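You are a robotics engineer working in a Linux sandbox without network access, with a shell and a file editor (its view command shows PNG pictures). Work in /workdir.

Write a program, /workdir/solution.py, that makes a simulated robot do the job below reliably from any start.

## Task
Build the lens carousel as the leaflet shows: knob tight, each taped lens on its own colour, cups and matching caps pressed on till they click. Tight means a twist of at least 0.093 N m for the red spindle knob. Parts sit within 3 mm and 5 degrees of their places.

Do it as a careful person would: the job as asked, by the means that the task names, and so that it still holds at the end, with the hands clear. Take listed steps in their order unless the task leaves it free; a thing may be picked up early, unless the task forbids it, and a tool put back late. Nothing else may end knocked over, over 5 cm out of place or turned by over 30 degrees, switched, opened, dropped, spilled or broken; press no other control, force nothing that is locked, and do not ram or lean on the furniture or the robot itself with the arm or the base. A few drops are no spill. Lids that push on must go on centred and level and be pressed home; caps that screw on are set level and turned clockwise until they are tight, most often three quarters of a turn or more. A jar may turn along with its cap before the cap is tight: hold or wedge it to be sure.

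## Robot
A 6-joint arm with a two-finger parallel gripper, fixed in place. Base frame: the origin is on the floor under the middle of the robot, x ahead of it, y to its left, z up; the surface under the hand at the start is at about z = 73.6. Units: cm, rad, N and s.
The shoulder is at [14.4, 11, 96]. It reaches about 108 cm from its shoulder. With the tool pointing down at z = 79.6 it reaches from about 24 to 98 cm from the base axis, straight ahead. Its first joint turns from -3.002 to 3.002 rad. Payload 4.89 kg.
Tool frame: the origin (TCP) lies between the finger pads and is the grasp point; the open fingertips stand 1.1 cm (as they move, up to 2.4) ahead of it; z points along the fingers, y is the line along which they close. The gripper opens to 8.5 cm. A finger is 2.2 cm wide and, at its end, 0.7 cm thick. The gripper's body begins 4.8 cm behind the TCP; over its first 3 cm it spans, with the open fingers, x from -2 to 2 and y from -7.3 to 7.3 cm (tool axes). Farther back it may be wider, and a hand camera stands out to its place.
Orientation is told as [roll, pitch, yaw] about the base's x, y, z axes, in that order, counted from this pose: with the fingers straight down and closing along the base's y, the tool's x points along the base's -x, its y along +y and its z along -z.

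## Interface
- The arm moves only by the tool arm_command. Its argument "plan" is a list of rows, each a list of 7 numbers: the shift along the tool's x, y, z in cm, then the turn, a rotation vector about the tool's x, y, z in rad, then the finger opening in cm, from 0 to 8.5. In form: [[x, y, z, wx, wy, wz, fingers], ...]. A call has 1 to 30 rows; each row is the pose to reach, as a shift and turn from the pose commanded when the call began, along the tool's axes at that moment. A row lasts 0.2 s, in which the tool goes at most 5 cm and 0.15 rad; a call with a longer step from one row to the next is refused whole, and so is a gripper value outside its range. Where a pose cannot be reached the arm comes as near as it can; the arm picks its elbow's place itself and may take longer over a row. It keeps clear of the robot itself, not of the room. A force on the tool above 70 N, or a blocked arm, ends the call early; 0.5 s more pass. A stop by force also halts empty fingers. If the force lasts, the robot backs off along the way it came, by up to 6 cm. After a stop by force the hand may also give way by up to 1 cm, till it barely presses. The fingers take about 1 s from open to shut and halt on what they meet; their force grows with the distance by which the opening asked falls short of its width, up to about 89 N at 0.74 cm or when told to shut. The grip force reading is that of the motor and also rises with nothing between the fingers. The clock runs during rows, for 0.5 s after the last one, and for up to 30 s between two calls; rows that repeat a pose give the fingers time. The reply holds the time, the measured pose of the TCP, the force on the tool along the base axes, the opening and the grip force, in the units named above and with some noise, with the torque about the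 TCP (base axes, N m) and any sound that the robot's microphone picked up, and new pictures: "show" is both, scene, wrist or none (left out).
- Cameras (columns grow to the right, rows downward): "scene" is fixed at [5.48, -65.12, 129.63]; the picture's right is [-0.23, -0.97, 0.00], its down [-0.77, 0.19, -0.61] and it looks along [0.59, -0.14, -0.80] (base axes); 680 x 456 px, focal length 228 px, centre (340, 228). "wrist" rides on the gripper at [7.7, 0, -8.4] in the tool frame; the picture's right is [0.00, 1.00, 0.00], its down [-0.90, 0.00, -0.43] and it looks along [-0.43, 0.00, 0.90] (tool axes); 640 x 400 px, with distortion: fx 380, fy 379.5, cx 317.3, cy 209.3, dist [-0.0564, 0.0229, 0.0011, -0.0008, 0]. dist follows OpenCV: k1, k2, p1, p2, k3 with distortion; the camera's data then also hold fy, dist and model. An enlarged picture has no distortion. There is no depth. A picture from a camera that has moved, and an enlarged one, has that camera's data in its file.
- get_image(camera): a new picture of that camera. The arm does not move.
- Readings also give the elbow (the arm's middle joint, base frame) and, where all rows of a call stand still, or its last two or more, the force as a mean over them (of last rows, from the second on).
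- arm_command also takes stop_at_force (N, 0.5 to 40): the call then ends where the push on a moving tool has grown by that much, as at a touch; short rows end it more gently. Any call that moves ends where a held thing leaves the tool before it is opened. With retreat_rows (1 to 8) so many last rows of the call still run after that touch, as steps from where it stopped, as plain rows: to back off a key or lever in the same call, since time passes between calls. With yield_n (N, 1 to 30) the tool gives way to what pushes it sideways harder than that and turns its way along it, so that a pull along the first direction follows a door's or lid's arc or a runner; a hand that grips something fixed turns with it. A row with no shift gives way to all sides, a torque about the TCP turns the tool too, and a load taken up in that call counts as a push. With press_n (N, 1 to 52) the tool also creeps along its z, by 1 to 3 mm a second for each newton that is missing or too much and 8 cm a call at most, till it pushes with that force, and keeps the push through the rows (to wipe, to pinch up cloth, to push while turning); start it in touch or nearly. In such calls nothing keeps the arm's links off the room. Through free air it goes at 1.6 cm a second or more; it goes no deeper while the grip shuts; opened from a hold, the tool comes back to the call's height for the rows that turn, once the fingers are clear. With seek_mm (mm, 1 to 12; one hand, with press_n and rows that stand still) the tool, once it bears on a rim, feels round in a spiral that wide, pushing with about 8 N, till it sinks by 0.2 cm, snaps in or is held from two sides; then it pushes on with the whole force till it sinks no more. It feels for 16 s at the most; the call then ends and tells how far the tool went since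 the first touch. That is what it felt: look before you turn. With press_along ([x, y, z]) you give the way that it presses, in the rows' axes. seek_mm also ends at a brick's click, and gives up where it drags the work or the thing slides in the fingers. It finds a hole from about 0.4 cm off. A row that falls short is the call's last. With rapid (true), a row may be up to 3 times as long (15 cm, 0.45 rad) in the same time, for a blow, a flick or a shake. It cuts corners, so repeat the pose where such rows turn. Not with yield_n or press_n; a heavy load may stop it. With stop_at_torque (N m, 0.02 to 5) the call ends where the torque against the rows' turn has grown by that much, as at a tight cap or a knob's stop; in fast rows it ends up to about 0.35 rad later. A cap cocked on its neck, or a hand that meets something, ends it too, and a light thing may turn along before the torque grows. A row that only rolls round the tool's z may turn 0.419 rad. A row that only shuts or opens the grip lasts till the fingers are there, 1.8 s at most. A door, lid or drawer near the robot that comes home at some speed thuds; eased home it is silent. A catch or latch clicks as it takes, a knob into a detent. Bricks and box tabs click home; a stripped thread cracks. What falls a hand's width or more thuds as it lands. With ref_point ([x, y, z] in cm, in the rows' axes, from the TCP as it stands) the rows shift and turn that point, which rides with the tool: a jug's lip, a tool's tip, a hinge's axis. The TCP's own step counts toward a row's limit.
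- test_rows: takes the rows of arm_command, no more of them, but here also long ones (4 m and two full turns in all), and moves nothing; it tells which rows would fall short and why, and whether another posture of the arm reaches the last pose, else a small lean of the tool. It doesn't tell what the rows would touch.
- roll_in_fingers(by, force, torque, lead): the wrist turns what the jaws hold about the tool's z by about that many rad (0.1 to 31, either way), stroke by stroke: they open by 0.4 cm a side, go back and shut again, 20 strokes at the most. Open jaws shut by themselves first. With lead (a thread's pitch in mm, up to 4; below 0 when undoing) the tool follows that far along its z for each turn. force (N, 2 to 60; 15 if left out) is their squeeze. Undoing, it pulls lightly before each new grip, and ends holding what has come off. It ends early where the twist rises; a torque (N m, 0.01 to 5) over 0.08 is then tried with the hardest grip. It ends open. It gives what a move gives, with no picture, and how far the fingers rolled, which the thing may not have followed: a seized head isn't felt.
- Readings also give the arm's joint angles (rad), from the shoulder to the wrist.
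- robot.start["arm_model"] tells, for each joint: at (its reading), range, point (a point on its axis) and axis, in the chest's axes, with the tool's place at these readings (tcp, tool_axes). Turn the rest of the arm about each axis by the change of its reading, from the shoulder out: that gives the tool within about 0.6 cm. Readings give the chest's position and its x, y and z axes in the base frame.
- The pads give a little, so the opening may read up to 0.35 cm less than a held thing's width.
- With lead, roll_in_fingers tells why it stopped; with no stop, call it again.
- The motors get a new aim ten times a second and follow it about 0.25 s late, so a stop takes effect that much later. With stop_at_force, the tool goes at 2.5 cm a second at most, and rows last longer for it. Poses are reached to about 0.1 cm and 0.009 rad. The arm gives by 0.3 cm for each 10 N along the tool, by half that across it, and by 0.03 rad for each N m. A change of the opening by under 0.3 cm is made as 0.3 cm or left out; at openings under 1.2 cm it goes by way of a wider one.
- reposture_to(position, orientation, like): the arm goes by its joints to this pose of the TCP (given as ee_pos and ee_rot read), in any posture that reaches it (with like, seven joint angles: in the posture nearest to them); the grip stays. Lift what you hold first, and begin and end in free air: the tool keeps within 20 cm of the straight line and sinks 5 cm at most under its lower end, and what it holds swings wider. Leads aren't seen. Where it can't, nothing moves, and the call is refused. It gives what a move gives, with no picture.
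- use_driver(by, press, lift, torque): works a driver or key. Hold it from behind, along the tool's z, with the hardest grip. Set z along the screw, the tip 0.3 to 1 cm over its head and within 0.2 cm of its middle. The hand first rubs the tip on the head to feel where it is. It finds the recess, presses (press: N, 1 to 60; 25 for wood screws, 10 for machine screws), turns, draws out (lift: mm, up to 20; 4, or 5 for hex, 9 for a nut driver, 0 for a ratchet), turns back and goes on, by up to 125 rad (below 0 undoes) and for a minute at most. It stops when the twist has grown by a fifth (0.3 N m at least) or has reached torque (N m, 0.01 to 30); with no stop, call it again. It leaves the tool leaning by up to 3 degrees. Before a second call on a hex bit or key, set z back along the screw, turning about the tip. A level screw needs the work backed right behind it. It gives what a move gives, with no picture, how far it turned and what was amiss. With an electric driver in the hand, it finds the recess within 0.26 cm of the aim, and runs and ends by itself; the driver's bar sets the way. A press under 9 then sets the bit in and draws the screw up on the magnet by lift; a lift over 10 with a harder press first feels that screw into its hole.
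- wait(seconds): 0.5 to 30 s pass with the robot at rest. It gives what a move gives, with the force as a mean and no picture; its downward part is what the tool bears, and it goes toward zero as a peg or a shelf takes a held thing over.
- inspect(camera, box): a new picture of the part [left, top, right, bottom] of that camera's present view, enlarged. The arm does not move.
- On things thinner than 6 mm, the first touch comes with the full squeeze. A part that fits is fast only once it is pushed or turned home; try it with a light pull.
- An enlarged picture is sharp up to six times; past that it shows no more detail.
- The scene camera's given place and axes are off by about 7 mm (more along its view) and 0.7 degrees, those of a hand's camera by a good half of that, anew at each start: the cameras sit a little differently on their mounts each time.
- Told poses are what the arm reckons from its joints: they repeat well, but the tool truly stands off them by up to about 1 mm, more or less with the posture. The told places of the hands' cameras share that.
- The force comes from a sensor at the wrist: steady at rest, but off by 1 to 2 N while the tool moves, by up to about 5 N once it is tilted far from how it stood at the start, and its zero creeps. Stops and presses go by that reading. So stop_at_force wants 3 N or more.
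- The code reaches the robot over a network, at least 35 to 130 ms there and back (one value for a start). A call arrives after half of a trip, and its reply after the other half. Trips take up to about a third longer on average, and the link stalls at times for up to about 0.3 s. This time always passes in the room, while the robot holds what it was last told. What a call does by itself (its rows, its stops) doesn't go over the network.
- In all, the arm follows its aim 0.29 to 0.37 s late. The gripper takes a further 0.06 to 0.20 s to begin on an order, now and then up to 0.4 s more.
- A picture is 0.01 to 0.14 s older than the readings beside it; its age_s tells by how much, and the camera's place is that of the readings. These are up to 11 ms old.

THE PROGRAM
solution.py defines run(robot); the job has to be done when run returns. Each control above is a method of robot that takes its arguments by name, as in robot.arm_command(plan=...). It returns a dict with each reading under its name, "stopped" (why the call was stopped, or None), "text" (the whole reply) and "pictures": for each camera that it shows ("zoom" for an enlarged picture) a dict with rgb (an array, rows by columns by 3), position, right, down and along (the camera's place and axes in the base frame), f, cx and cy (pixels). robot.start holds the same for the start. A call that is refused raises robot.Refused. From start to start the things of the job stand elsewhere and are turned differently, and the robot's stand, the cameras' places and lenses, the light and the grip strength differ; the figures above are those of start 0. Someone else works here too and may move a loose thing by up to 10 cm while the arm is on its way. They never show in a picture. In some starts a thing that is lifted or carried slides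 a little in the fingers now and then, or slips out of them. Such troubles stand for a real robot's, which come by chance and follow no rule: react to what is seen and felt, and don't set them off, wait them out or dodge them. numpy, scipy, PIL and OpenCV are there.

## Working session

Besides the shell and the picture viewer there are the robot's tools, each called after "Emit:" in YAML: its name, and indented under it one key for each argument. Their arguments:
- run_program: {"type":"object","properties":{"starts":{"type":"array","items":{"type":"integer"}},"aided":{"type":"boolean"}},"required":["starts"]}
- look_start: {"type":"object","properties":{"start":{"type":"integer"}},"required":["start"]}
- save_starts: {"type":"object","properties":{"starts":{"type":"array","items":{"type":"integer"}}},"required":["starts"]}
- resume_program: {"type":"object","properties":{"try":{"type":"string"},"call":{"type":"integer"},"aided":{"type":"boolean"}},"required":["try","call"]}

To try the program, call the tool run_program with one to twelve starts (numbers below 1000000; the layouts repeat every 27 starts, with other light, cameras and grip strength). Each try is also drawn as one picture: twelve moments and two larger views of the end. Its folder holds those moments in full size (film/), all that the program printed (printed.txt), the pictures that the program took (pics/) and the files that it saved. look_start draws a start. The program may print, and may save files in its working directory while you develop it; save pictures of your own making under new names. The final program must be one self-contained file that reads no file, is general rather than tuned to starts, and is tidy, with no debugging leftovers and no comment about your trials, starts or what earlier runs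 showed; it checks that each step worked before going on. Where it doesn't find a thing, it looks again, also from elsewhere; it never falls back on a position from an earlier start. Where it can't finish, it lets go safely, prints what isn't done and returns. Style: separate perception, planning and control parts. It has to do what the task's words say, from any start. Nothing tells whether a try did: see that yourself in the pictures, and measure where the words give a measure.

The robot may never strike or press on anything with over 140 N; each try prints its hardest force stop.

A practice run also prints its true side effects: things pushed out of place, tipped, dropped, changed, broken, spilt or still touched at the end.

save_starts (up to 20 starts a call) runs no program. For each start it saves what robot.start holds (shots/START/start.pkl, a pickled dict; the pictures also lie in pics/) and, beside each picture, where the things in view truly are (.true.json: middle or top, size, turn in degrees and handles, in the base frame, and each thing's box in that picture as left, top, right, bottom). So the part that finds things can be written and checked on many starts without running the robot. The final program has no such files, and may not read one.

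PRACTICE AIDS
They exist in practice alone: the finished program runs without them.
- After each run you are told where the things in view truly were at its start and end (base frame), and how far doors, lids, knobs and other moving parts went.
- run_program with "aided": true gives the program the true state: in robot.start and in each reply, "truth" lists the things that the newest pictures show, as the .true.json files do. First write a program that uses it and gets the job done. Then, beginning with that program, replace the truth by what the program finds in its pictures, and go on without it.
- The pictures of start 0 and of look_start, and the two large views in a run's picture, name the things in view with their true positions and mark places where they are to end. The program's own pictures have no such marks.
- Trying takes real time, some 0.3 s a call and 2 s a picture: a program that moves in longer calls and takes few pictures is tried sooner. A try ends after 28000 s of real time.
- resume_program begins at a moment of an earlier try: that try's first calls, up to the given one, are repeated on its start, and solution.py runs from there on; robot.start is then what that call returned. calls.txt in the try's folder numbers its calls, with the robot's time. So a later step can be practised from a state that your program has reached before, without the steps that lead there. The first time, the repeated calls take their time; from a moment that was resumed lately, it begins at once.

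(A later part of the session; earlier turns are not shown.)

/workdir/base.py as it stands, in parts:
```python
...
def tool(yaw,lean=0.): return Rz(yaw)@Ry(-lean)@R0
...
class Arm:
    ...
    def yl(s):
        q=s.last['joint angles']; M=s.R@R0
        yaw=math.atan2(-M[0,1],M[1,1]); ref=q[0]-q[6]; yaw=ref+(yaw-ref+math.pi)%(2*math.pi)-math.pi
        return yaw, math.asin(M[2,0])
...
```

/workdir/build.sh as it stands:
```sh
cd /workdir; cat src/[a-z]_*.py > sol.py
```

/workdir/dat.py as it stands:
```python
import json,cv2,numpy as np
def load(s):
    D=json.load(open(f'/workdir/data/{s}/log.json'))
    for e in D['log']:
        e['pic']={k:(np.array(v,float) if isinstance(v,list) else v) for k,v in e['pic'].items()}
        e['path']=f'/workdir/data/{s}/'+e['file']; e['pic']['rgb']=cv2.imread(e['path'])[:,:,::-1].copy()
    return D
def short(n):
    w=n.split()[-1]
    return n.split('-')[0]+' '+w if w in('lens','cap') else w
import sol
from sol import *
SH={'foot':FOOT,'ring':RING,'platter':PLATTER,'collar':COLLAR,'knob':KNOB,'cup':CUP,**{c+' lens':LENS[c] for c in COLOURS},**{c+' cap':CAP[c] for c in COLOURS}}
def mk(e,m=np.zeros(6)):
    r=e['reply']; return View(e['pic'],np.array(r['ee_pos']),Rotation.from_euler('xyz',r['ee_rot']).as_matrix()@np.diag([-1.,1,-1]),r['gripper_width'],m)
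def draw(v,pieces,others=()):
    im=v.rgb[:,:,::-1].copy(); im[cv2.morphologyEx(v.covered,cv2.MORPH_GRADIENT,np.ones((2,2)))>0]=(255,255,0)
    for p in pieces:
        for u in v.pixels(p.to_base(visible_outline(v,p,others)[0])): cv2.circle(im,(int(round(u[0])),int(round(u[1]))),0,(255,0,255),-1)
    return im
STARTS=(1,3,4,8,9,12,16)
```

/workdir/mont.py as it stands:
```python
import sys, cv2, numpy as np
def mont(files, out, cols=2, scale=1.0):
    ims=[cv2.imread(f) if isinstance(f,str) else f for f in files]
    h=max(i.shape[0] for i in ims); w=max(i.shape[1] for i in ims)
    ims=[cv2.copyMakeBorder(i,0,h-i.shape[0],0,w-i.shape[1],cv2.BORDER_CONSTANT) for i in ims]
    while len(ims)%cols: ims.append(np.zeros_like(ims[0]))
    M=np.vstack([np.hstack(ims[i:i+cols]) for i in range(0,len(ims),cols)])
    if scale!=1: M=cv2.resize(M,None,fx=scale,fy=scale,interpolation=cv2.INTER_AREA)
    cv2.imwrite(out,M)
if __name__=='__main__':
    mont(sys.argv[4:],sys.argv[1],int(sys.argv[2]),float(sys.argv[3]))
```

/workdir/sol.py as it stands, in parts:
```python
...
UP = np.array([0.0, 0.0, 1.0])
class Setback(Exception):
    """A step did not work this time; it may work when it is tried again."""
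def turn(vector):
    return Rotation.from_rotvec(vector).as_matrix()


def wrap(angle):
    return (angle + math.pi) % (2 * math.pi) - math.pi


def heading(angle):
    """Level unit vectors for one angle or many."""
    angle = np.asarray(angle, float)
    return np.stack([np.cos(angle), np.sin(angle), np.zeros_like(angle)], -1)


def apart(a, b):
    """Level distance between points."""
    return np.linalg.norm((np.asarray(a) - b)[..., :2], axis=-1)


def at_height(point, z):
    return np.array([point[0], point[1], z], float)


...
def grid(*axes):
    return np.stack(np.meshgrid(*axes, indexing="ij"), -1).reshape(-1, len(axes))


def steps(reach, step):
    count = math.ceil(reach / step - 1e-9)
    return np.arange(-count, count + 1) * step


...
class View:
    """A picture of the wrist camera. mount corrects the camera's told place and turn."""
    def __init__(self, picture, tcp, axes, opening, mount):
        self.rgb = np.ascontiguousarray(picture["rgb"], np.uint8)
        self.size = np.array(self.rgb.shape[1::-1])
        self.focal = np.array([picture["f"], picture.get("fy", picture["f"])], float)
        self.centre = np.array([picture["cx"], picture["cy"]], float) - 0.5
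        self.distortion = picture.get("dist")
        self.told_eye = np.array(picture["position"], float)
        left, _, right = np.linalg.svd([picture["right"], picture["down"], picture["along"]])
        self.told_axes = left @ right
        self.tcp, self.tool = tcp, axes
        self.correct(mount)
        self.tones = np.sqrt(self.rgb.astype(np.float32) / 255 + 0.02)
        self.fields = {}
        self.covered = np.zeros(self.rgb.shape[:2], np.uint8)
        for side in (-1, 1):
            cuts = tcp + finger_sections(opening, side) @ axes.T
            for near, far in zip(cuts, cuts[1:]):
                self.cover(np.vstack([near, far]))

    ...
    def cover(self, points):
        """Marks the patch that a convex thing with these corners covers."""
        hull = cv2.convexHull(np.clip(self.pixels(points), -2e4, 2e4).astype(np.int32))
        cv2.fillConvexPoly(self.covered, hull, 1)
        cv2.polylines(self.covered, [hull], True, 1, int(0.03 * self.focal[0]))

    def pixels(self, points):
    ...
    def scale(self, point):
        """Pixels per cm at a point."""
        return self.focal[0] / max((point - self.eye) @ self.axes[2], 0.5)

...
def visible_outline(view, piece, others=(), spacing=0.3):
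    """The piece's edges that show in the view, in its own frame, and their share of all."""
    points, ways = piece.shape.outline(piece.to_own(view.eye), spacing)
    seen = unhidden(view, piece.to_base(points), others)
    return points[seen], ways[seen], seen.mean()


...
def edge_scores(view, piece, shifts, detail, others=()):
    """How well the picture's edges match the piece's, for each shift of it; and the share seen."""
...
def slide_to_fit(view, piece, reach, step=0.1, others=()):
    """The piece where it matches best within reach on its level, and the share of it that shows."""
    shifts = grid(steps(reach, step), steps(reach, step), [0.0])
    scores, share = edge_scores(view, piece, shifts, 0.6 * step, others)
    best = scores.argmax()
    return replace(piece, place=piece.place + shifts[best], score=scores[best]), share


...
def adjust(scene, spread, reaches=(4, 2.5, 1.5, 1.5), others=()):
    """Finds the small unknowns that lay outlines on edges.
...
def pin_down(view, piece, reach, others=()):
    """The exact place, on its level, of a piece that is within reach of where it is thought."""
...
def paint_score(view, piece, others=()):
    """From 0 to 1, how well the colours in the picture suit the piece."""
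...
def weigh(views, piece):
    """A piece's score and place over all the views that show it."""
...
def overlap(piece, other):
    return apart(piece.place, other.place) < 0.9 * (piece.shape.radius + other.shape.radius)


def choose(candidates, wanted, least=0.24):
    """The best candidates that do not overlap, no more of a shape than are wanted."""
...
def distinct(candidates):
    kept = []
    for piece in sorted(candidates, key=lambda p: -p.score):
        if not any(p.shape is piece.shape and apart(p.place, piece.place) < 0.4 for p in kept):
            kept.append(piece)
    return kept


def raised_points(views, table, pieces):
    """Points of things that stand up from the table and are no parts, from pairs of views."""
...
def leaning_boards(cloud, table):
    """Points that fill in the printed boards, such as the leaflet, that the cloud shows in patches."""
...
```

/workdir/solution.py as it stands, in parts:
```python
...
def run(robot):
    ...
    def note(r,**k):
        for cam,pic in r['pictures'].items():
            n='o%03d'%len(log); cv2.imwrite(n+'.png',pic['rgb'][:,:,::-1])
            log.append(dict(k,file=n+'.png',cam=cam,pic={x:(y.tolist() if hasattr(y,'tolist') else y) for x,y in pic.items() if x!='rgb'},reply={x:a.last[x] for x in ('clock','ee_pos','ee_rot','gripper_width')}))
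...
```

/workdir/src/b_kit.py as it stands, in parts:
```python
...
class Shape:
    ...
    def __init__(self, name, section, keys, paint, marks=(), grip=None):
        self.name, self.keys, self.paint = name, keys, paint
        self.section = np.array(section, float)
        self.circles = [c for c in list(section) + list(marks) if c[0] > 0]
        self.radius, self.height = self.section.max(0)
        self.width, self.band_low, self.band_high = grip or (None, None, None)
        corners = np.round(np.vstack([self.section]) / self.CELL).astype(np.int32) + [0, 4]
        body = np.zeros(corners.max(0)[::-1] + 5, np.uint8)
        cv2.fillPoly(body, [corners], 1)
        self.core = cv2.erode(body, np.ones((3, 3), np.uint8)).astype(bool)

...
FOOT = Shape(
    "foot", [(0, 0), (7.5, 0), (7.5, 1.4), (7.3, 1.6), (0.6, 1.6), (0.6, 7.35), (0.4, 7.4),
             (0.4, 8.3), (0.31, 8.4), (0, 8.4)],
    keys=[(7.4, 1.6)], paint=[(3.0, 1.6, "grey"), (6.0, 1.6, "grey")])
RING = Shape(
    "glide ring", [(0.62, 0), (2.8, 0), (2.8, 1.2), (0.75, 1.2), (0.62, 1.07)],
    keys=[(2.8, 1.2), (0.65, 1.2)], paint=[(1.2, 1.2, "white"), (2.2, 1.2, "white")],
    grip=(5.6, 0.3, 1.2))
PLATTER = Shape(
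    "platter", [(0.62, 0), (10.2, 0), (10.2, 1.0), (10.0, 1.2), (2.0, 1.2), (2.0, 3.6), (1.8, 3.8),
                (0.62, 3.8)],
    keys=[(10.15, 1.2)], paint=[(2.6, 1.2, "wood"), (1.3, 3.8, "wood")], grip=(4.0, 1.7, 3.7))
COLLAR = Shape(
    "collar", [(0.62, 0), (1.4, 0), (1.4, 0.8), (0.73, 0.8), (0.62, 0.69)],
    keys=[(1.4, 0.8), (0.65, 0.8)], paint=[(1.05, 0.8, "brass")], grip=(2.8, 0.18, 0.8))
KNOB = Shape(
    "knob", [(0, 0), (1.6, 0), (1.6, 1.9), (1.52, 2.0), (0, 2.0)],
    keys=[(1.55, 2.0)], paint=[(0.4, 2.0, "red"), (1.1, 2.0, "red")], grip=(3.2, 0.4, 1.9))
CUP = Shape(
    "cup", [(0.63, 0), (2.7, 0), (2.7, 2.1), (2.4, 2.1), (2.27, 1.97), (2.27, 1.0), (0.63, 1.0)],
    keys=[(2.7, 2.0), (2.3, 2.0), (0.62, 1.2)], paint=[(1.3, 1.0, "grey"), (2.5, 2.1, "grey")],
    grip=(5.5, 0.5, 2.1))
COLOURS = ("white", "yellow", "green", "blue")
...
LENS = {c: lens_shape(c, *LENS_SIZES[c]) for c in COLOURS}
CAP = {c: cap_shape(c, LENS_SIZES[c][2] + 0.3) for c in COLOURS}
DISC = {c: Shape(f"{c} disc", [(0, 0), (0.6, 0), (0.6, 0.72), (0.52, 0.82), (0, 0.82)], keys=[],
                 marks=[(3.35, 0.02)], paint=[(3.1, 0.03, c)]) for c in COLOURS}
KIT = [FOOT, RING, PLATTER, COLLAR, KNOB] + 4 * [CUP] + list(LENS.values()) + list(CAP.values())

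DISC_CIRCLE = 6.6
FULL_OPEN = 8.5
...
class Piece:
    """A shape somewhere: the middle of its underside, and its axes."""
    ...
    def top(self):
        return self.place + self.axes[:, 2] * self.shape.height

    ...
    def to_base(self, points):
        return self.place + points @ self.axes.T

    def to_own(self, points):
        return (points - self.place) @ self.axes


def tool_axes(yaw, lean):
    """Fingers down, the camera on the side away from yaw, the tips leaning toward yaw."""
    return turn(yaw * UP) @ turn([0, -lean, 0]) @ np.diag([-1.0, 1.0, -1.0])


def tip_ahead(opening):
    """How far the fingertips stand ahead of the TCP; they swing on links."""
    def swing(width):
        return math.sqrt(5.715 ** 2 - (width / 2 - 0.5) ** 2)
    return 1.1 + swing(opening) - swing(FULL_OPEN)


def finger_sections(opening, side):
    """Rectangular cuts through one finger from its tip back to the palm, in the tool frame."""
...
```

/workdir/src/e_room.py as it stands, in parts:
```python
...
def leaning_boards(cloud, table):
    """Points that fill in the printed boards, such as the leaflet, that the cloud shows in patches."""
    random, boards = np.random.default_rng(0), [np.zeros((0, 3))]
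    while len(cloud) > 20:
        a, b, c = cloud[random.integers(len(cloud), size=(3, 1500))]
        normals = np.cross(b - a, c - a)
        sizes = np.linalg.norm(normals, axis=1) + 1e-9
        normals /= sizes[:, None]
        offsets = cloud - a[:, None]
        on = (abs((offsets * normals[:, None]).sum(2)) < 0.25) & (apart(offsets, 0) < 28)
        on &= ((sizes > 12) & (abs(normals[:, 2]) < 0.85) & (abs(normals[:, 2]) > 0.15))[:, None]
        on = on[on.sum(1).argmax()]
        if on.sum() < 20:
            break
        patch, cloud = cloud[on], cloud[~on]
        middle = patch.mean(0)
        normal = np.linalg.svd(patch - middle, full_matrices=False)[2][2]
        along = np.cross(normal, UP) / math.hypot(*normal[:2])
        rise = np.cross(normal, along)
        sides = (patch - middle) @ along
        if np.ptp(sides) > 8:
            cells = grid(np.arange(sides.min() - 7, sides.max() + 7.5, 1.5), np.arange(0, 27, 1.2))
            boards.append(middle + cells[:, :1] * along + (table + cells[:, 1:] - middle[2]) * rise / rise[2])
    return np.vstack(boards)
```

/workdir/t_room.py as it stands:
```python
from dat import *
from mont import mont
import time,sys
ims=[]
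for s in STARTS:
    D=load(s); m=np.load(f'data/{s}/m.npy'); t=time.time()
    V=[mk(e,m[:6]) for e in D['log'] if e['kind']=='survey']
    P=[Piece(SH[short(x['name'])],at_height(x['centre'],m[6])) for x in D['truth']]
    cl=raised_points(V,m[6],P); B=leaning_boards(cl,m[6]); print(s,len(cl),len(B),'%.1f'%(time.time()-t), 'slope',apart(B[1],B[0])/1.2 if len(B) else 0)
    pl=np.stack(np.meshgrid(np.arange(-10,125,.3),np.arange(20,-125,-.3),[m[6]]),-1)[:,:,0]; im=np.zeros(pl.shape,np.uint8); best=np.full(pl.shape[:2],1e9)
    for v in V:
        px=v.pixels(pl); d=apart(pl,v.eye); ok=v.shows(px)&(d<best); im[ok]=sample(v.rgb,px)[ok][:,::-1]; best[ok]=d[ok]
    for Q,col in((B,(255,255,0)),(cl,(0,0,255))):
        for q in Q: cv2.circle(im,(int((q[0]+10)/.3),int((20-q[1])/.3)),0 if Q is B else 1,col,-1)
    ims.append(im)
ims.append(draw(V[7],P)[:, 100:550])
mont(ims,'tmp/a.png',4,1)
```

Emit:
run_program:
  starts: [8,9,16]
  aided: true

```text
start 8: the program ran to its end; ended at 252 s after 172 calls; force stops 0; side effects: none; picture: runs/014_start8/film.png
truly, at the start (base frame, cm): iron carousel foot middle [48.1, -60.6, 78.9], turned 125.0 degrees; nylon glide ring middle [67.0, -30.3, 75.3], turned 59.0 degrees; pegged wooden platter middle [70.8, -55.5, 76.6], turned -146.0 degrees; brass collar middle [35.2, -55.4, 75.1], turned 136.0 degrees; blue-taped lens middle [4.3, -68.6, 77.6], turned -53.0 degrees; green-taped lens middle [19.9, -95.8, 78.0], turned -37.0 degrees; yellow-taped lens middle [39.1, -72.9, 77.1], turned -95.0 degrees; white-taped lens middle [29.3, -86.4, 78.4], turned -9.0 degrees; red spindle knob middle [62.1, -42.7, 75.7], turned -9.0 degrees; grey lens cup middle [52.5, -38.1, 75.8], turned 149.0 degrees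; blue-dotted cap middle [14.1, -85.3, 75.3], turned 11.0 degrees; grey lens cup middle [43.1, -41.2, 75.8], turned 71.0 degrees; green-dotted cap middle [17.9, -70.1, 75.3], turned -147.0 degrees; grey lens cup middle [28.3, -65.6, 75.8], turned -2.0 degrees; yellow-dotted cap middle [23.4, -77.3, 75.3], turned -73.0 degrees; grey lens cup middle [21.1, -55.8, 75.8], turned 57.0 degrees
truly, at the end (base frame, cm): iron carousel foot middle [48.1, -60.6, 78.9], turned 125.0 degrees; nylon glide ring middle [67.0, -30.3, 75.3], turned 59.0 degrees; pegged wooden platter middle [70.8, -55.5, 76.6], turned -146.0 degrees; brass collar middle [35.2, -55.4, 75.1], turned 136.0 degrees; blue-taped lens middle [4.3, -68.6, 77.6], turned -53.0 degrees; green-taped lens middle [19.9, -95.8, 78.0], turned -37.0 degrees; yellow-taped lens middle [39.1, -72.9, 77.1], turned -95.0 degrees; white-taped lens middle [29.3, -86.4, 78.4], turned -9.0 degrees; red spindle knob middle [62.1, -42.7, 75.7], turned -9.0 degrees; grey lens cup middle [52.5, -38.1, 75.8], turned 149.0 degrees; blue-dotted cap middle [14.1, -85.3, 75.3], turned 11.0 degrees; grey lens cup middle [43.1, -41.2, 75.8], turned 71.0 degrees; green-dotted cap middle [17.9, -70.1, 75.3], turned -147.0 degrees; grey lens cup middle [28.3, -65.6, 75.8], turned -2.0 degrees; yellow-dotted cap middle [23.4, -77.3, 75.3], turned -73.0 degrees; grey lens cup middle [21.1, -55.8, 75.8], turned 57.0 degrees
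plain mean [0.053 0.052 0.053 0.048 0.057] best so far max [0.095 0.061 0.06  0.045 0.045]
away.3 mean [0.043 0.05  0.056 0.057 0.049] best so far max [0.097 0.076 0.054 0.038 0.038]
away.6 mean [0.063 0.053 0.055 0.041 0.042] best so far max [0.091 0.059 0.057 0.057 0.054]
shake mean [0.032 0.043 0.043 0.039 0.042] best so far max [0.069 0.069 0.05  0.047 0.044]

start 9: the program ran to its end; ended at 248 s after 172 calls; force stops 0; side effects: none; picture: runs/014_start9/film.png
truly, at the start (base frame, cm): iron carousel foot middle [86.1, -35.8, 78.5], turned 153.0 degrees; nylon glide ring middle [87.0, -1.1, 74.9], turned -150.0 degrees; pegged wooden platter middle [102.0, -17.2, 76.2], turned 137.0 degrees; brass collar middle [69.3, -24.2, 74.7], turned -144.0 degrees; blue-taped lens middle [78.1, -60.1, 77.2], turned -29.0 degrees; green-taped lens middle [52.5, -50.1, 77.6], turned -176.0 degrees; yellow-taped lens middle [71.8, -48.5, 76.6], turned -48.0 degrees; white-taped lens middle [41.4, -63.7, 77.9], turned -116.0 degrees; red spindle knob middle [63.2, -19.7, 75.3], turned 113.0 degrees; grey lens cup middle [76.4, 1.1, 75.3], turned 61.0 degrees; blue-dotted cap middle [59.8, -67.2, 74.8], turned 35.0 degrees; grey lens cup middle [58.2, -27.9, 75.3], turned 7.0 degrees; green-dotted cap middle [44.6, -43.4, 74.8], turned 118.0 degrees; grey lens cup middle [68.0, -37.7, 75.3], turned 12.0 degrees; yellow-dotted cap middle [67.8, -60.9, 74.8], turned -132.0 degrees; grey lens cup middle [57.8, -42.6, 75.3], turned 50.0 degrees
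truly, at the end (base frame, cm): iron carousel foot middle [86.1, -35.8, 78.5], turned 153.0 degrees; nylon glide ring middle [87.0, -1.1, 74.9], turned -150.0 degrees; pegged wooden platter middle [102.0, -17.2, 76.2], turned 137.0 degrees; brass collar middle [69.3, -24.2, 74.7], turned -144.0 degrees; blue-taped lens middle [78.1, -60.1, 77.2], turned -29.0 degrees; green-taped lens middle [52.5, -50.1, 77.6], turned -176.0 degrees; yellow-taped lens middle [71.8, -48.5, 76.6], turned -48.0 degrees; white-taped lens middle [41.4, -63.7, 77.9], turned -116.0 degrees; red spindle knob middle [63.2, -19.7, 75.3], turned 113.0 degrees; grey lens cup middle [76.4, 1.1, 75.3], turned 61.0 degrees; blue-dotted cap middle [59.8, -67.2, 74.8], turned 35.0 degrees; grey lens cup middle [58.2, -27.9, 75.3], turned 7.0 degrees; green-dotted cap middle [44.6, -43.4, 74.8], turned 118.0 degrees; grey lens cup middle [68.0, -37.7, 75.3], turned 12.0 degrees; yellow-dotted cap middle [67.8, -60.9, 74.8], turned -132.0 degrees; grey lens cup middle [57.8, -42.6, 75.3], turned 50.0 degrees
plain mean [0.059 0.044 0.055 0.052 0.059] best so far max [0.116 0.064 0.062 0.062 0.062]
away.3 mean [0.046 0.035 0.047 0.04  0.054] best so far max [0.066 0.063 0.044 0.032 0.032]
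away.6 mean [0.044 0.04  0.043 0.049 0.035] best so far max [0.075 0.062 0.062 0.062 0.044]
shake mean [0.039 0.038 0.049 0.042 0.036] best so far max [0.089 0.089 0.049 0.049 0.032]

start 16: the program ran to its end; ended at 242 s after 170 calls; force stops 0; side effects: none; picture: runs/014_start16/film.png
truly, at the start (base frame, cm): iron carousel foot middle [60.1, -51.5, 77.2], turned -133.0 degrees; nylon glide ring middle [71.8, -21.3, 73.6], turned -175.0 degrees; pegged wooden platter middle [82.4, -37.1, 74.9], turned 154.0 degrees; brass collar middle [64.9, -25.5, 73.4], turned 144.0 degrees; blue-taped lens middle [72.9, -59.7, 75.9], turned 105.0 degrees; green-taped lens middle [26.5, -72.2, 76.3], turned -140.0 degrees; yellow-taped lens middle [65.9, -72.1, 75.3], turned 138.0 degrees; white-taped lens middle [45.4, -76.7, 76.6], turned -4.0 degrees; red spindle knob middle [58.1, -20.8, 74.0], turned 146.0 degrees; grey lens cup middle [56.2, -29.4, 74.0], turned -41.0 degrees; blue-dotted cap middle [53.4, -66.0, 73.6], turned 105.0 degrees; grey lens cup middle [46.4, -40.1, 74.0], turned 40.0 degrees; green-dotted cap middle [33.5, -57.6, 73.6], turned -156.0 degrees; grey lens cup middle [41.1, -49.3, 74.0], turned 103.0 degrees; yellow-dotted cap middle [43.9, -95.6, 73.6], turned 121.0 degrees; grey lens cup middle [32.2, -79.2, 74.0], turned -64.0 degrees
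truly, at the end (base frame, cm): iron carousel foot middle [60.1, -51.5, 77.2], turned -133.0 degrees; nylon glide ring middle [71.8, -21.3, 73.6], turned -175.0 degrees; pegged wooden platter middle [82.4, -37.1, 74.9], turned 154.0 degrees; brass collar middle [64.9, -25.5, 73.4], turned 144.0 degrees; blue-taped lens middle [72.9, -59.7, 75.9], turned 105.0 degrees; green-taped lens middle [26.5, -72.2, 76.3], turned -140.0 degrees; yellow-taped lens middle [65.9, -72.1, 75.3], turned 138.0 degrees; white-taped lens middle [45.4, -76.7, 76.6], turned -4.0 degrees; red spindle knob middle [58.1, -20.8, 74.0], turned 146.0 degrees; grey lens cup middle [56.2, -29.4, 74.0], turned -41.0 degrees; blue-dotted cap middle [53.4, -66.0, 73.6], turned 105.0 degrees; grey lens cup middle [46.4, -40.1, 74.0], turned 40.0 degrees; green-dotted cap middle [33.5, -57.6, 73.6], turned -156.0 degrees; grey lens cup middle [41.1, -49.3, 74.0], turned 103.0 degrees; yellow-dotted cap middle [43.9, -95.6, 73.6], turned 121.0 degrees; grey lens cup middle [32.2, -79.2, 74.0], turned -64.0 degrees
plain mean [0.068 0.051 0.061 0.048 0.046] best so far max [0.111 0.072 0.052 0.052 0.047]
away.3 mean [0.04  0.043 0.058 0.038 0.049] best so far max [0.068 0.06  0.051 0.048 0.048]
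away.6 mean [0.061 0.054 0.045 0.05  0.03 ] best so far max [0.11  0.075 0.073 0.042 0.038]
shake mean [0.054 0.048 0.046 0.043 0.037] best so far max [0.071 0.071 0.041 0.041 0.041]
```

```bash
cd /workdir; for s in 8 9 16; do mkdir -p data/o$s; mv runs/014_start$s/o0*.png runs/014_start$s/log.json data/o$s/; done
sed -i "s/for s in STARTS:/for s in (8,9,16):/; s/cl=raised_points(V,/cl=raised_points([mk(e,m[:6]) for e in load(f'o{s}')['log']],/; s/^ims.append(draw.*/import glob; ims+=[cv2.imread(f)[:,95:545] for f in glob.glob('runs\/014_start[89]\/pics\/*zoom.png')]+[cv2.imread('data\/o9\/o003.png')[:,95:545]]/" t_room.py; python3 t_room.py
```

```text
8 525 2369 0.5 slope 0.5706235449889835
9 651 3542 0.4 slope 0.5900635516766116
16 750 4025 0.5 slope 0.5841576959467919
```

View /workdir/tmp/a.png

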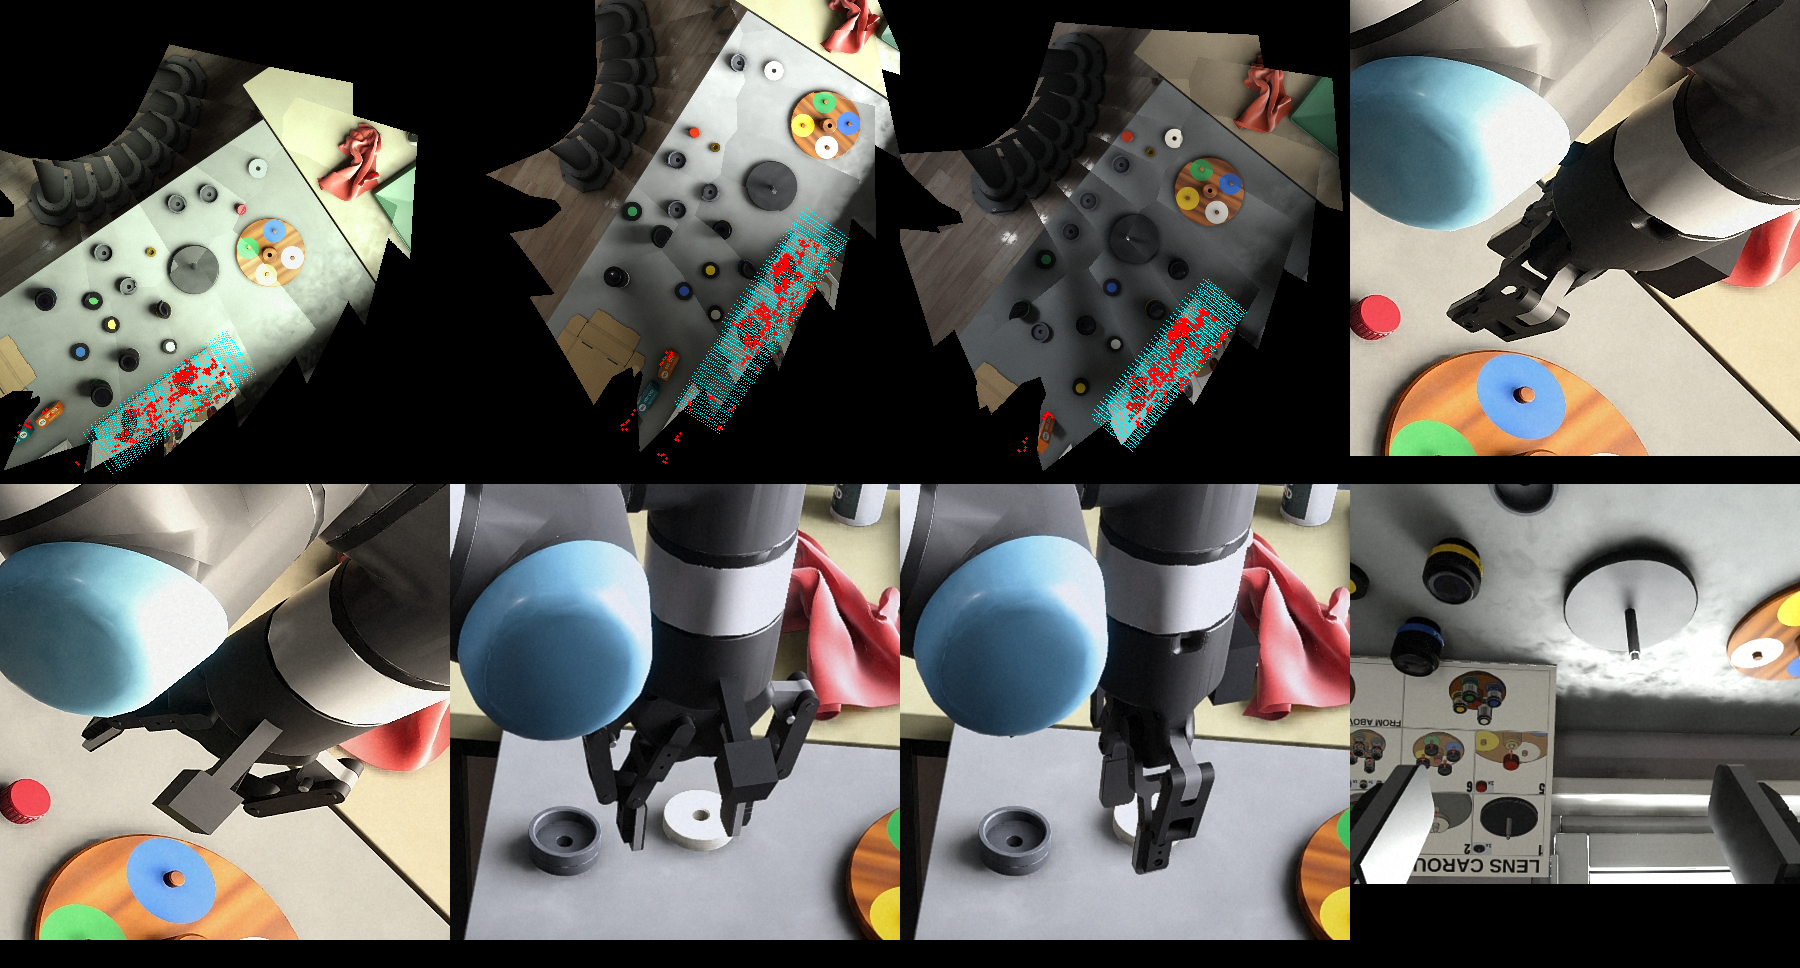

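```bash
cd /workdir; ls src data; wc -l src/*; python3 - <<'E'
s=open('src/e_room.py').read()
s=s.replace("""        patch, cloud = cloud[on], cloud[~on]
        middle = patch.mean(0)
        normal = np.linalg.svd(patch - middle, full_matrices=False)[2][2]
""","""        patch = cloud[on]
        middle = patch.mean(0)
        normal = np.linalg.svd(patch - middle, full_matrices=False)[2][2]
        cloud = cloud[abs((cloud - middle) @ normal) > 2.0]
""").replace("sides.min() - 7, sides.max() + 7.5","sides.min() - 5, sides.max() + 5.5")
open('src/e_room.py','w').write(s)
E
sh build.sh; python3 t_room.py; grep -h -m3 "stopped" runs/007_start0/printed.txt | cut -c1-100; grep -h -i "roll" runs/007_start0/printed.txt | cut -c150-700 | head -5
```

```text
data:
1
12
16
3
4
8
9
o16
o8
o9

src:
a_head.py
b_kit.py
c_view.py
d_detect.py
e_room.py
   57 src/a_head.py
  161 src/b_kit.py
  216 src/c_view.py
  120 src/d_detect.py
   55 src/e_room.py
  609 total
8 525 759 0.6 slope 0.5706235449889827
9 651 1035 0.4 slope 0.5900635516766116
16 750 736 0.5 slope 0.5841576959467919
grip clock=80.7 ee_pos=[48.76, -42.57, 76.58] ee_rot=[0.002, -0.002, -2.182] contact_force=[0.4, -0.
lift clock=82.7 ee_pos=[48.84, -42.46, 90.56] ee_rot=[0.002, -0.002, -2.182] contact_force=[-0.2, -0
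over [ 41.57 -53.7   85.32] clock=88.5 ee_pos=[41.58, -53.68, 85.24] ee_rot=[0.009, -0.002, -0.986] 
 finger_force=0.1 stopped=None | mean force: [-0.19, -0.09, -0.11] / fingers rolled: 18.5 / strokes: 7
6 finger_force=0.2 stopped=None | mean force: [-0.68, 0.21, 0.16] / fingers rolled: 15.708 / strokes: 6
finger_force=0.1 stopped=the twist at the wrist rose to the torque asked for | mean force: [0.29, -0.29, 0.03] / fingers rolled: 3.159 / strokes: 4 / stopped: the twist at the wrist rose to the torque asked for
```

```bash
cd /workdir; cat >> src/b_kit.py <<'E'
def hand_points(opening):
    """Points on the fingers, the palm and the camera, in the tool frame."""
    points = []
    for side in (-1, 1):
        cuts = finger_sections(opening, side)
        cuts = np.concatenate([cuts, (cuts[:, :2] + cuts[:, 2:]) / 2], axis=1)
        points += [near + (far - near) * t for near, far in zip(cuts, cuts[1:]) for t in (0, 0.5)]
        points.append(cuts[-1])
    points += [radius * heading(np.arange(12) * math.pi / 6) + z * UP
               for radius, z in ((2.0, -4.8), (3.9, -7.5), (4.4, -12), (4.4, -17))]
    points.append(grid([5.5, 8, 10.5], [-2, 0, 2], [-7.4, -11.5]))
    return np.vstack(points)


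@dataclass(frozen=True, eq=False)
class Pose:
    tcp: np.ndarray
    yaw: float
    lean: float

    @property
    def axes(self):
        return tool_axes(self.yaw, self.lean)

    def shifted(self, shift):
        return replace(self, tcp=self.tcp + shift)


@dataclass(frozen=True, eq=False)
class Hold:
    """A part in the fingers: its underside in the tool frame, and the lean that holds it level."""
    shape: Shape
    offset: np.ndarray
    lean: float

    def piece(self, tcp, axes):
        return Piece(self.shape, tcp + axes @ self.offset, axes @ tool_axes(0, self.lean).T)

    def pose(self, place, yaw):
        """The pose of the hand that has the part stand at a place."""
        return Pose(place - tool_axes(yaw, self.lean) @ self.offset, yaw, self.lean)

    def slid(self, shift, tilt):
        """The hold after the part has tilted about its middle and shifted in the tool frame."""
        swing = (tool_axes(0, self.lean)[2] - tool_axes(0, self.lean + tilt)[2]) * self.shape.height / 2
        return Hold(self.shape, self.offset + swing + shift, self.lean + tilt)


E
python3 - <<'E'
s=open('/workdir/src/b_kit.py').read()
s=s.replace('''    def to_own(self, points):
        return (points - self.place) @ self.axes
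''','''    def to_own(self, points):
        return (points - self.place) @ self.axes

    def rims(self):
        """Points all round the piece's outer corners."""
        ways = heading(np.linspace(0, 2 * math.pi, 12 + int(3 * self.shape.radius), endpoint=False))
        return self.to_base(np.vstack([radius * ways + z * UP for radius, z in self.shape.hull]))
''')
s=s.replace('''        corners = np.round(np.vstack([self.section]) / self.CELL)''','''        self.hull = cv2.convexHull(self.section.astype(np.float32))[:, 0]
        corners = np.round(self.section / self.CELL)''')
s=s.replace('''    return turn(yaw * UP) @ turn([0, -lean, 0]) @ np.diag([-1.0, 1.0, -1.0])''','''    cy, sy, cl, sl = math.cos(yaw), math.sin(yaw), math.cos(lean), math.sin(lean)
    return np.array([[-cy * cl, -sy, cy * sl], [-sy * cl, cy, sy * sl], [-sl, 0.0, -cl]])''')
open('/workdir/src/b_kit.py','w').write(s)
E
cat > src/f_held.py <<'E'
def measure_hold(view, hold):
    """How a part really sits in the fingers, and how well that matches the picture."""
    def match(trial, shifts, detail):
        return edge_scores(view, trial.piece(view.tcp, view.tool), shifts @ view.tool.T, detail)[0]

    def polish(rough, spread):
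        def scene(change):
            return [(view, rough.slid(change[:3], change[3]).piece(view.tcp, view.tool))]

        change = adjust(scene, np.array(spread))
        exact = rough.slid(change[:3], change[3])
        return exact, match(exact, np.zeros((1, 3)), 0.02)[0]

    level = grid(steps(0.15, 0.05), steps(0.1, 0.05), [0.0]) @ tool_axes(0, hold.lean)
    same, same_score = polish(hold.slid(level[match(hold, level, 0.03).argmax()], 0), [0.1, 0.1, 0.004, 0.002])
    sight = (hold.piece(view.tcp, view.tool).middle - view.eye) @ view.tool
    sight /= np.linalg.norm(sight)
    shifts = grid(steps(1.5, 0.25), steps(1.5, 0.08)) @ [sight, np.cross(sight, [0, 1, 0])]
    tilts = steps(0.42, 0.06)
    scores = np.array([match(same.slid(0, tilt), shifts, 0.05) for tilt in tilts])
    tilt, shift = np.unravel_index(scores.argmax(), scores.shape)
    slid, slid_score = polish(same.slid(shifts[shift], tilts[tilt]), [0.3, 0.1, 0.3, 0.1])
    return (slid, slid_score) if slid_score > same_score + 0.02 else (same, same_score)


def disc_places(platter, angle):
    return platter.place + PLATTER_DECK * UP + DISC_CIRCLE * heading(angle + np.arange(4) * math.pi / 2)


def read_discs(view, platter):
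    """The platter's four discs by their colours, or None where the picture doesn't tell."""
    angles = np.arange(0, math.pi / 2, 0.015)
    probe = Piece(DISC[COLOURS[0]], platter.place + PLATTER_DECK * UP)
    shifts = np.vstack([disc_places(platter, angle) for angle in angles]) - probe.place
    scores = edge_scores(view, probe, shifts, 0.07)[0].reshape(-1, 4).mean(1)
    places = disc_places(platter, angles[scores.argmax()])
    suits = np.array([[paint_score(view, Piece(DISC[colour], place), [platter]) for place in places]
                      for colour in COLOURS])
    orders = sorted(itertools.permutations(range(4)), key=lambda order: -suits[range(4), order].sum())
    if scores.max() < 0.1 or suits[range(4), orders[0]].sum() < suits[range(4), orders[1]].sum() + 0.25:
        return None
    return {colour: Piece(DISC[colour], places[index]) for colour, index in zip(COLOURS, orders[0])}


E
sed -i 's/^DISC_CIRCLE = 6.6/PLATTER_DECK = 1.2\nDISC_CIRCLE = 6.6/' src/b_kit.py
cat > src/m_plan.py <<'E'
# --------------------------------------------------------------------------------------------
# Planning
# --------------------------------------------------------------------------------------------

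FINGER_GAP = 1.4
LEANS = sorted([0, 0.08, 0.16, 0.24, 0.32, 0.4, -0.08, -0.16, -0.24, -0.32, -0.4, -0.5, -0.6, -0.7,
                -0.8, -0.9], key=abs)


class Linkage:
    """The arm's proportions, to tell which poses it reaches."""

    def __init__(self, start):
        model = start["arm_model"]
        points, axes = np.array(model["point"]), np.array(model["axis"])
        wrist = points[6] + axes[6] * ((points[5] - points[6]) @ axes[6])

        def length(a, b):
            return np.linalg.norm(np.cross(a - b, axes[1]))

        self.shoulder = np.array(start["chest position"]) + points[0]
        self.span = length(points[3], points[1]) + length(points[4], points[3])
        self.knuckle = length(wrist, points[4])
        self.sideways = (wrist - points[0]) @ axes[1]
        self.hand = np.linalg.norm(model["tcp"] - wrist)
        self.swing = list(model["range"][0])
        self.roll = model["range"][6][1] - 0.12

    def bearing(self, point):
        return math.atan2(point[1] - self.shoulder[1], point[0] - self.shoulder[0])

    def spot(self, bearing, distance, z):
        return at_height(self.shoulder + distance * heading(bearing), z)

    def posture(self, pose):
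        """The stretch that the arm has to spare, and its first and last joint's angles."""
        back, _, down = pose.axes.T
        wrist = pose.tcp - self.hand * down - self.shoulder
        first = math.atan2(wrist[1], wrist[0]) - math.asin(self.sideways / max(apart(wrist, 0), self.sideways))
        across = heading(first + math.pi / 2)
        out = np.cross(down, across)
        out /= np.linalg.norm(out)
        spare = self.span - np.linalg.norm(wrist - self.knuckle * out - self.sideways * across)
        return spare, first, math.atan2(np.cross(back, out) @ down, -out @ back)

    def reaches(self, pose, spare=1.2):
        left, first, last = self.posture(pose)
        return left > spare and self.swing[0] < first < self.swing[1] and abs(last) < self.roll

    def within_reach(self, pose):
        """The pose, drawn in as far as the arm needs."""
        for _ in range(3):
            spare, first, _ = self.posture(pose)
            if spare > 0.5 and self.swing[0] <= first <= self.swing[1]:
                break
            bearing = self.bearing(pose.tcp) + np.clip(first, *self.swing) - first
            distance = apart(pose.tcp, self.shoulder) - max(0.6 - spare, 0)
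            pose = replace(pose, tcp=self.spot(bearing, distance, pose.tcp[2]))
        return pose

    def unwound_yaw(self, pose):
        _, first, last = self.posture(pose)
        return first - last + wrap(pose.yaw - first + last)

    def line(self, start, goal, stride):
        """Poses along a straight line; the wrist turns evenly and the way round that it can."""
        def swing(tcp):
            return self.posture(Pose(tcp, 0, 0))[1]

        twists = [self.unwound_yaw(pose) - swing(pose.tcp) for pose in (start, goal)]
        marks = np.linspace(0, 1, 21)
        tcps = start.tcp + marks[:, None] * (goal.tcp - start.tcp)
        yaws = np.interp(marks, [0, 1], twists) + [swing(tcp) for tcp in tcps]
        leans = np.interp(marks, [0, 1], [start.lean, goal.lean])
        effort = np.maximum(np.linalg.norm(np.diff(tcps, axis=0), axis=1) / stride,
                            np.hypot(np.diff(yaws), np.diff(leans)) / 0.12) + 1e-6
        effort = np.concatenate([[0], np.cumsum(effort)])
        rows = np.linspace(0, effort[-1], math.ceil(effort[-1]) + 1)[1:]
        table = np.column_stack([np.interp(rows, effort, column) for column in (*tcps.T, yaws, leans)])
        return [self.within_reach(Pose(row[:3], row[3], row[4])) for row in table]


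def columns_of(piece):
    """Upright cylinders (x, y, top, radius) that enclose a piece."""
    if piece.axes[2, 2] < 0.99:
        rims = piece.rims()
        return [(*piece.middle[:2], rims[:, 2].max(), apart(rims, piece.middle).max())]
    section = piece.shape.section
    return [(*(piece.place + corner[1] * UP), corner[0]) for corner in section
            if (section >= corner).all(1).sum() == 1]


def clearance(points, columns):
    """The least distance from the points to the columns that reach up to them."""
    columns = columns[columns[:, 2] > points[:, 2].min() - 0.05]
    beside = apart(points[:, None], columns[:, :3]) - columns[:, 3]
    above = points[:, None, 2] - columns[:, 2]
    gaps = np.where((beside > 0) & (above > 0), np.hypot(beside, above), np.maximum(beside, above))
    return gaps.min(initial=9.0)


def lift_needed(points, columns, margin):
    """How far the points must rise to pass over the columns."""
    over = apart(points[:, None], columns[:, :3]) < columns[:, 3] + margin
    return (columns[:, 2] + margin - points[:, None, 2])[over].max(initial=-50.0)


def nearby(columns, point, reach=16):
    return columns[apart(columns[:, :3], point) < columns[:, 3] + reach]


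def planned_hold(shape, lean):
    """The hold with the fingertips' lower corners as far down the part as they may go."""
    axes = tool_axes(0, lean)
    side = 0.55 * np.clip(lean / 0.3, -1, 1)
    rise = shape.band_low + (1.1 - abs(side)) * abs(math.sin(lean))
    return Hold(shape, np.array([side, 0, tip_ahead(shape.width)]) - rise * axes[2], lean)


def best_stance(linkage, hold, place, columns, rise, shunned=()):
    """The cost and pose of the roomiest way to have a part at a place and go straight up from it."""
    hand, columns = hand_points(hold.shape.width + FINGER_GAP), nearby(columns, place)
    columns = columns[apart(columns[:, :3], place) + columns[:, 3] > hold.shape.width / 2 + 0.2]
    best = math.inf, None
    for yaw in linkage.bearing(place) + np.linspace(-math.pi, math.pi, 40, endpoint=False):
        pose = hold.pose(place, yaw)
        if not (linkage.reaches(pose) and linkage.reaches(pose.shifted(rise * UP), 0.6)):
            continue
        spare, _, last = linkage.posture(pose)
        room = clearance(pose.tcp + hand @ pose.axes.T, columns)
        cost = 2 * max(1.6 - room, 0) ** 2 + 4 * (room < 0.1) + 0.1 * abs(last) + 0.3 * max(3 - spare, 0)
        cost += sum(1.5 for other in shunned if abs(wrap(yaw - other)) < 0.5)
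        if room > -0.3 and cost < best[0]:
            best = cost, pose
    return best


def plan_grasp(linkage, piece, columns, goal=None, rise=0, most_lean=1.0, shunned=()):
    """The hold and pose in which to take a part, such that it can also be set at the goal."""
    best = math.inf, None, None
    for lean in LEANS:
        penalty = 4 * abs(lean)
        if penalty > best[0] or abs(lean) > most_lean:
            break
        hold = planned_hold(piece.shape, lean)
        cost, pose = best_stance(linkage, hold, piece.place, columns, 7, shunned)
        if goal is not None and cost + penalty < best[0]:
            cost += best_stance(linkage, hold, goal, columns, rise)[0]
        if cost + penalty < best[0]:
            best = cost + penalty, hold, pose
    return best[1:]


def viewpoint(linkage, body, columns, floor, point, yaw, lean, depth=11):
    """A clear pose from which the camera looks steeply down on a point, past what is held."""
    axes = tool_axes(yaw, lean)
    for back in np.arange(depth, depth + 25):
        pose = linkage.within_reach(Pose(point - axes @ [3.5, 0, back], yaw, lean))
        points = pose.tcp + body @ axes.T
        if points[:, 2].min() > floor and lift_needed(points, nearby(columns, pose.tcp), 1.2) <= 0:
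            return pose
    raise Setback("there is no room to look")


def route(linkage, body, columns, floor, start, goal, stride):
    """Poses that lead up, across above everything, and down to the goal."""
    level = max(start.tcp[2], goal.tcp[2])
    for _ in range(2):
        high_start, high_goal = (linkage.within_reach(replace(pose, tcp=at_height(pose.tcp, level)))
                                 for pose in (start, goal))
        lifts = [0.0]
        for pose in [high_start] + linkage.line(high_start, high_goal, 1.5):
            points = pose.tcp + body @ pose.axes.T
            lifts += [floor - points[:, 2].min(), lift_needed(points, nearby(columns, pose.tcp), 1.1)]
        level += max(lifts)
        if max(lifts) < 0.1:
            break
    corners = [start] + [linkage.within_reach(replace(pose, tcp=at_height(pose.tcp, level)))
                         for pose in (start, goal) if level > pose.tcp[2] + 0.1] + [goal]
    poses = []
    for here, there in zip(corners, corners[1:]):
        poses += linkage.line(here, there, stride) + [there]
    return poses


def free_spot(linkage, shape, near, ground, columns):
    """A roomy place for a part in easy reach, on the ground that the parts were found on."""
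    hull = cv2.convexHull(ground[:, :2].astype(np.float32))
    spots = grid(*(np.arange(ground[:, k].min(), ground[:, k].max(), 1.5) for k in (0, 1)), [ground[0, 2]])
    inside = [cv2.pointPolygonTest(hull, (float(x), float(y)), False) >= 0 for x, y, _ in spots]
    spots = np.vstack([spots[inside], ground])
    room = (apart(spots[:, None], columns[:, :3]) - columns[:, 3]).min(1) - shape.radius
    distance = apart(spots, linkage.shoulder)
    merit = np.minimum(room, 5.5) - 0.3 * np.maximum(distance - 80, 0) - 0.03 * apart(spots, near)
    merit -= 50 * (room < 0.5)
    for index in np.argsort(-merit):
        if linkage.swing[0] + 0.05 < linkage.posture(Pose(spots[index], 0, 0))[1] < linkage.swing[1] - 0.05:
            return spots[index]
    raise Setback("there is no free place on the table")


E
cat > src/p_control.py <<'E'
# --------------------------------------------------------------------------------------------
# Control
# --------------------------------------------------------------------------------------------

SQUEEZE = 0.8
GIVE = np.array([0.012, 0.012, 0.032])


class Arm:
    """Moves the hand and keeps its latest readings."""

    def __init__(self, robot):
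        self.robot, self.linkage = robot, Linkage(robot.start)
        self.opening, self.hold, self.clicked = FULL_OPEN, None, False
        self.note(robot.start)
        self.rest_force = self.force

    def note(self, reply):
        self.reply = reply
        self.tcp = np.array(reply["ee_pos"], float)
        self.axes = Rotation.from_euler("xyz", reply["ee_rot"]).as_matrix() @ tool_axes(0, 0)
        self.width = reply["gripper_width"]
        self.force = np.array(reply.get("mean force", reply["contact_force"]), float)
        self.clicked |= any(word in str(reply.get("heard")) for word in ("snap", "click"))

    @property
    def pose(self):
        return Pose(self.tcp, math.atan2(-self.axes[0, 1], self.axes[1, 1]),
                    math.atan2(-self.axes[2, 0], -self.axes[2, 2]))

    @property
    def held(self):
        return self.hold.piece(self.tcp, self.axes)

    @property
    def load(self):
        return self.force - self.rest_force

    def body(self):
        """Points on the hand and on what it holds, in the tool frame."""
        if self.hold is None:
            return hand_points(self.opening)
        return np.vstack([hand_points(self.width), self.hold.piece(np.zeros(3), np.eye(3)).rims()])

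    def row(self, shift, axes=None):
        spin = np.zeros(3) if axes is None else Rotation.from_matrix(self.axes.T @ axes).as_rotvec()
        return [float(value) for value in (*(np.asarray(shift) @ self.axes), *spin, self.opening)]

    def send(self, rows, **options):
        """Runs rows; tells whether they were stopped early."""
        self.note(self.robot.arm_command(plan=rows, **options))
        stopped, fell_short = self.reply["stopped"], "out of reach" in self.reply["text"]
        if self.hold and stopped:
            self.note(self.robot.wait(seconds=0.5))
        if self.hold and self.width < self.hold.shape.width - 0.5:
            name, self.hold = self.hold.shape.name, None
            raise Setback(f"the {name} is not in the fingers")
        if fell_short:
            raise Setback("a pose was out of reach")
        return bool(stopped)

    def follow(self, poses):
        poses = list(poses)
        while poses:
            rows = []
            while poses and len(rows) < 30:
                row = self.row(poses[0].tcp - self.tcp, poses[0].axes)
                if rows and np.linalg.norm(row[3:6]) > 2.8:
                    break
                rows.append(row)
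                poses.pop(0)
            if self.send(rows):
                raise Setback("the arm was stopped on its way")

    def glide(self, goal, stride=4.0):
        self.follow(self.linkage.line(self.pose, goal, stride) + [goal])

    def nudge(self, shift):
        self.send([self.row(shift)] * 3)

    def grip(self, opening):
        self.opening = min(opening, FULL_OPEN)
        self.send([self.row(np.zeros(3))] * 2)

    def find_swing(self, bearing, height):
        """Narrows the first joint's range to where the arm clears the robot's own stand."""
        linkage = self.linkage
        self.glide(Pose(linkage.spot(bearing, 66, height), bearing, 0))
        for end, side in enumerate((-1, 1)):
            free, blocked = 0.0, 1.5
            for _ in range(7):
                trial = (free + blocked) / 2
                poses = [Pose(linkage.spot(bearing + side * trial * t, 66, height - 22 * t),
                              bearing + side * trial * t, 0) for t in (0.33, 0.67, 1)]
                reply = self.robot.test_rows(plan=[self.row(p.tcp - self.tcp, p.axes) for p in poses])
                free, blocked = (free, trial) if "fall short" in reply["text"] else (trial, blocked)
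            linkage.swing[end] = linkage.posture(self.pose)[1] + side * (free - 0.01)

    def feel_down(self, distance, slow=0.8, limit=5):
        """Goes straight down, the last bit slowly; tells whether it touched something."""
        if distance < 0.02:
            return False
        quick = max(distance - slow, 0)
        depths = [*np.linspace(0, quick, min(math.ceil(quick / 0.5), 16) + 1)[1:],
                  *np.linspace(quick, distance, math.ceil((distance - quick) / 0.15) + 1)[1:]]
        return self.send([self.row(-depth * UP) for depth in depths + [distance] * 2], stop_at_force=limit)

    def centre(self, place):
        """Brings the held part over a place; the joints stick a little, so it eases them to and fro."""
        out = self.linkage.bearing(self.tcp)
        sway = heading(out) + heading(out + math.pi / 2)
        for attempt in range(10):
            error = at_height(place - self.held.place, 0)
            if np.linalg.norm(error) < 0.02 + 0.003 * attempt:
                break
            shift = error * (1.0 if np.linalg.norm(error) > 0.1 else 0.6)
            self.send([self.row(shift + size * sway) for size in (0.13, -0.1, 0.07, -0.04, 0, 0, 0)])
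        self.rest_force = self.force

    def press(self, done, limit):
        """Pushes down in small steps, giving way sideways, till done() or the force limit."""
        for _ in range(40):
            if done() or self.load[2] > limit:
                break
            self.nudge(at_height(GIVE * self.load, -0.15))
        return done()

    def ease_off(self):
        for _ in range(6):
            if np.linalg.norm(self.load) < 3:
                break
            self.nudge(GIVE * self.load)

    def twist_test(self, torque):
        """Turns what is gripped slowly clockwise; tells whether it stood that torque."""
        self.nudge(np.zeros(3))
        rest = self.reply["moment"][2]
        for _ in range(25):
            self.send([self.row(np.zeros(3), self.axes @ turn(0.04 * UP))] * 2)
            if abs(self.reply["moment"][2] - rest) > torque:
                return True
        return False


E
cat > src/t_job.py <<'E'
# --------------------------------------------------------------------------------------------
# The job
# --------------------------------------------------------------------------------------------

TOLD_TABLE = 73.6
SURVEY_HEIGHT = 30
SAFE_HEIGHT = 8.3
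KNOB_TWIST = 0.2
KNOB_LEAD_MM = 1.5
SURE = 0.36


@dataclass(frozen=True)
class Seat:
    """Where a part goes: on what, and its underside's height above that one's, home and on entering."""
    shape: Shape
    support: Piece
    home: float
    mouth: float
    snaps: bool = False

    @property
    def place(self):
        return self.support.place + self.home * UP


class Bench:
    """What stands where."""

    def __init__(self):
        self.table = TOLD_TABLE
        self.loose, self.built, self.discs = [], [], {}
        self.fixed = np.zeros((0, 4))
        self.ground = None

    def columns(self, without=None):
        pieces = [piece for piece in self.loose + self.built if piece is not without]
        return np.vstack([self.fixed] + [columns_of(piece) for piece in pieces])

    def move_carousel(self, shift, angle=0.0):
        axis = self.built[0].place
        for piece in self.built:
            piece.place = axis + shift + turn(angle * UP) @ (piece.place - axis)

    def angle_between(self, place, other):
        a, b = place - self.built[0].place, other - self.built[0].place
        return wrap(math.atan2(b[1], b[0]) - math.atan2(a[1], a[0]))

    def follow(self, piece, place):
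        """Takes in that a piece of the carousel is found at this place."""
        if apart(piece.place, self.built[0].place) > 3:
            self.move_carousel(0, self.angle_between(piece.place, place))
        self.move_carousel(place - piece.place)


class Scout:
    """Takes the camera about and keeps the bench up to date."""

    def __init__(self, robot, arm, bench):
        self.robot, self.arm, self.linkage, self.bench = robot, arm, arm.linkage, bench
        self.mount = np.zeros(6)
        scene = robot.start["pictures"]["scene"]
        eye, along = np.array(scene["position"]), np.array(scene["along"])
        self.middle = self.linkage.bearing(eye + along * (TOLD_TABLE - eye[2]) / along[2])

    def travel(self, goal):
        arm, bench = self.arm, self.bench
        arm.follow(route(self.linkage, arm.body(), bench.columns(), bench.table + SAFE_HEIGHT,
                         arm.pose, goal, 2.5 if arm.hold else 4.0))

    def go_and_look(self, point, yaw, lean, depth=11):
        bench = self.bench
        self.travel(viewpoint(self.linkage, self.arm.body(), bench.columns(), bench.table + SAFE_HEIGHT,
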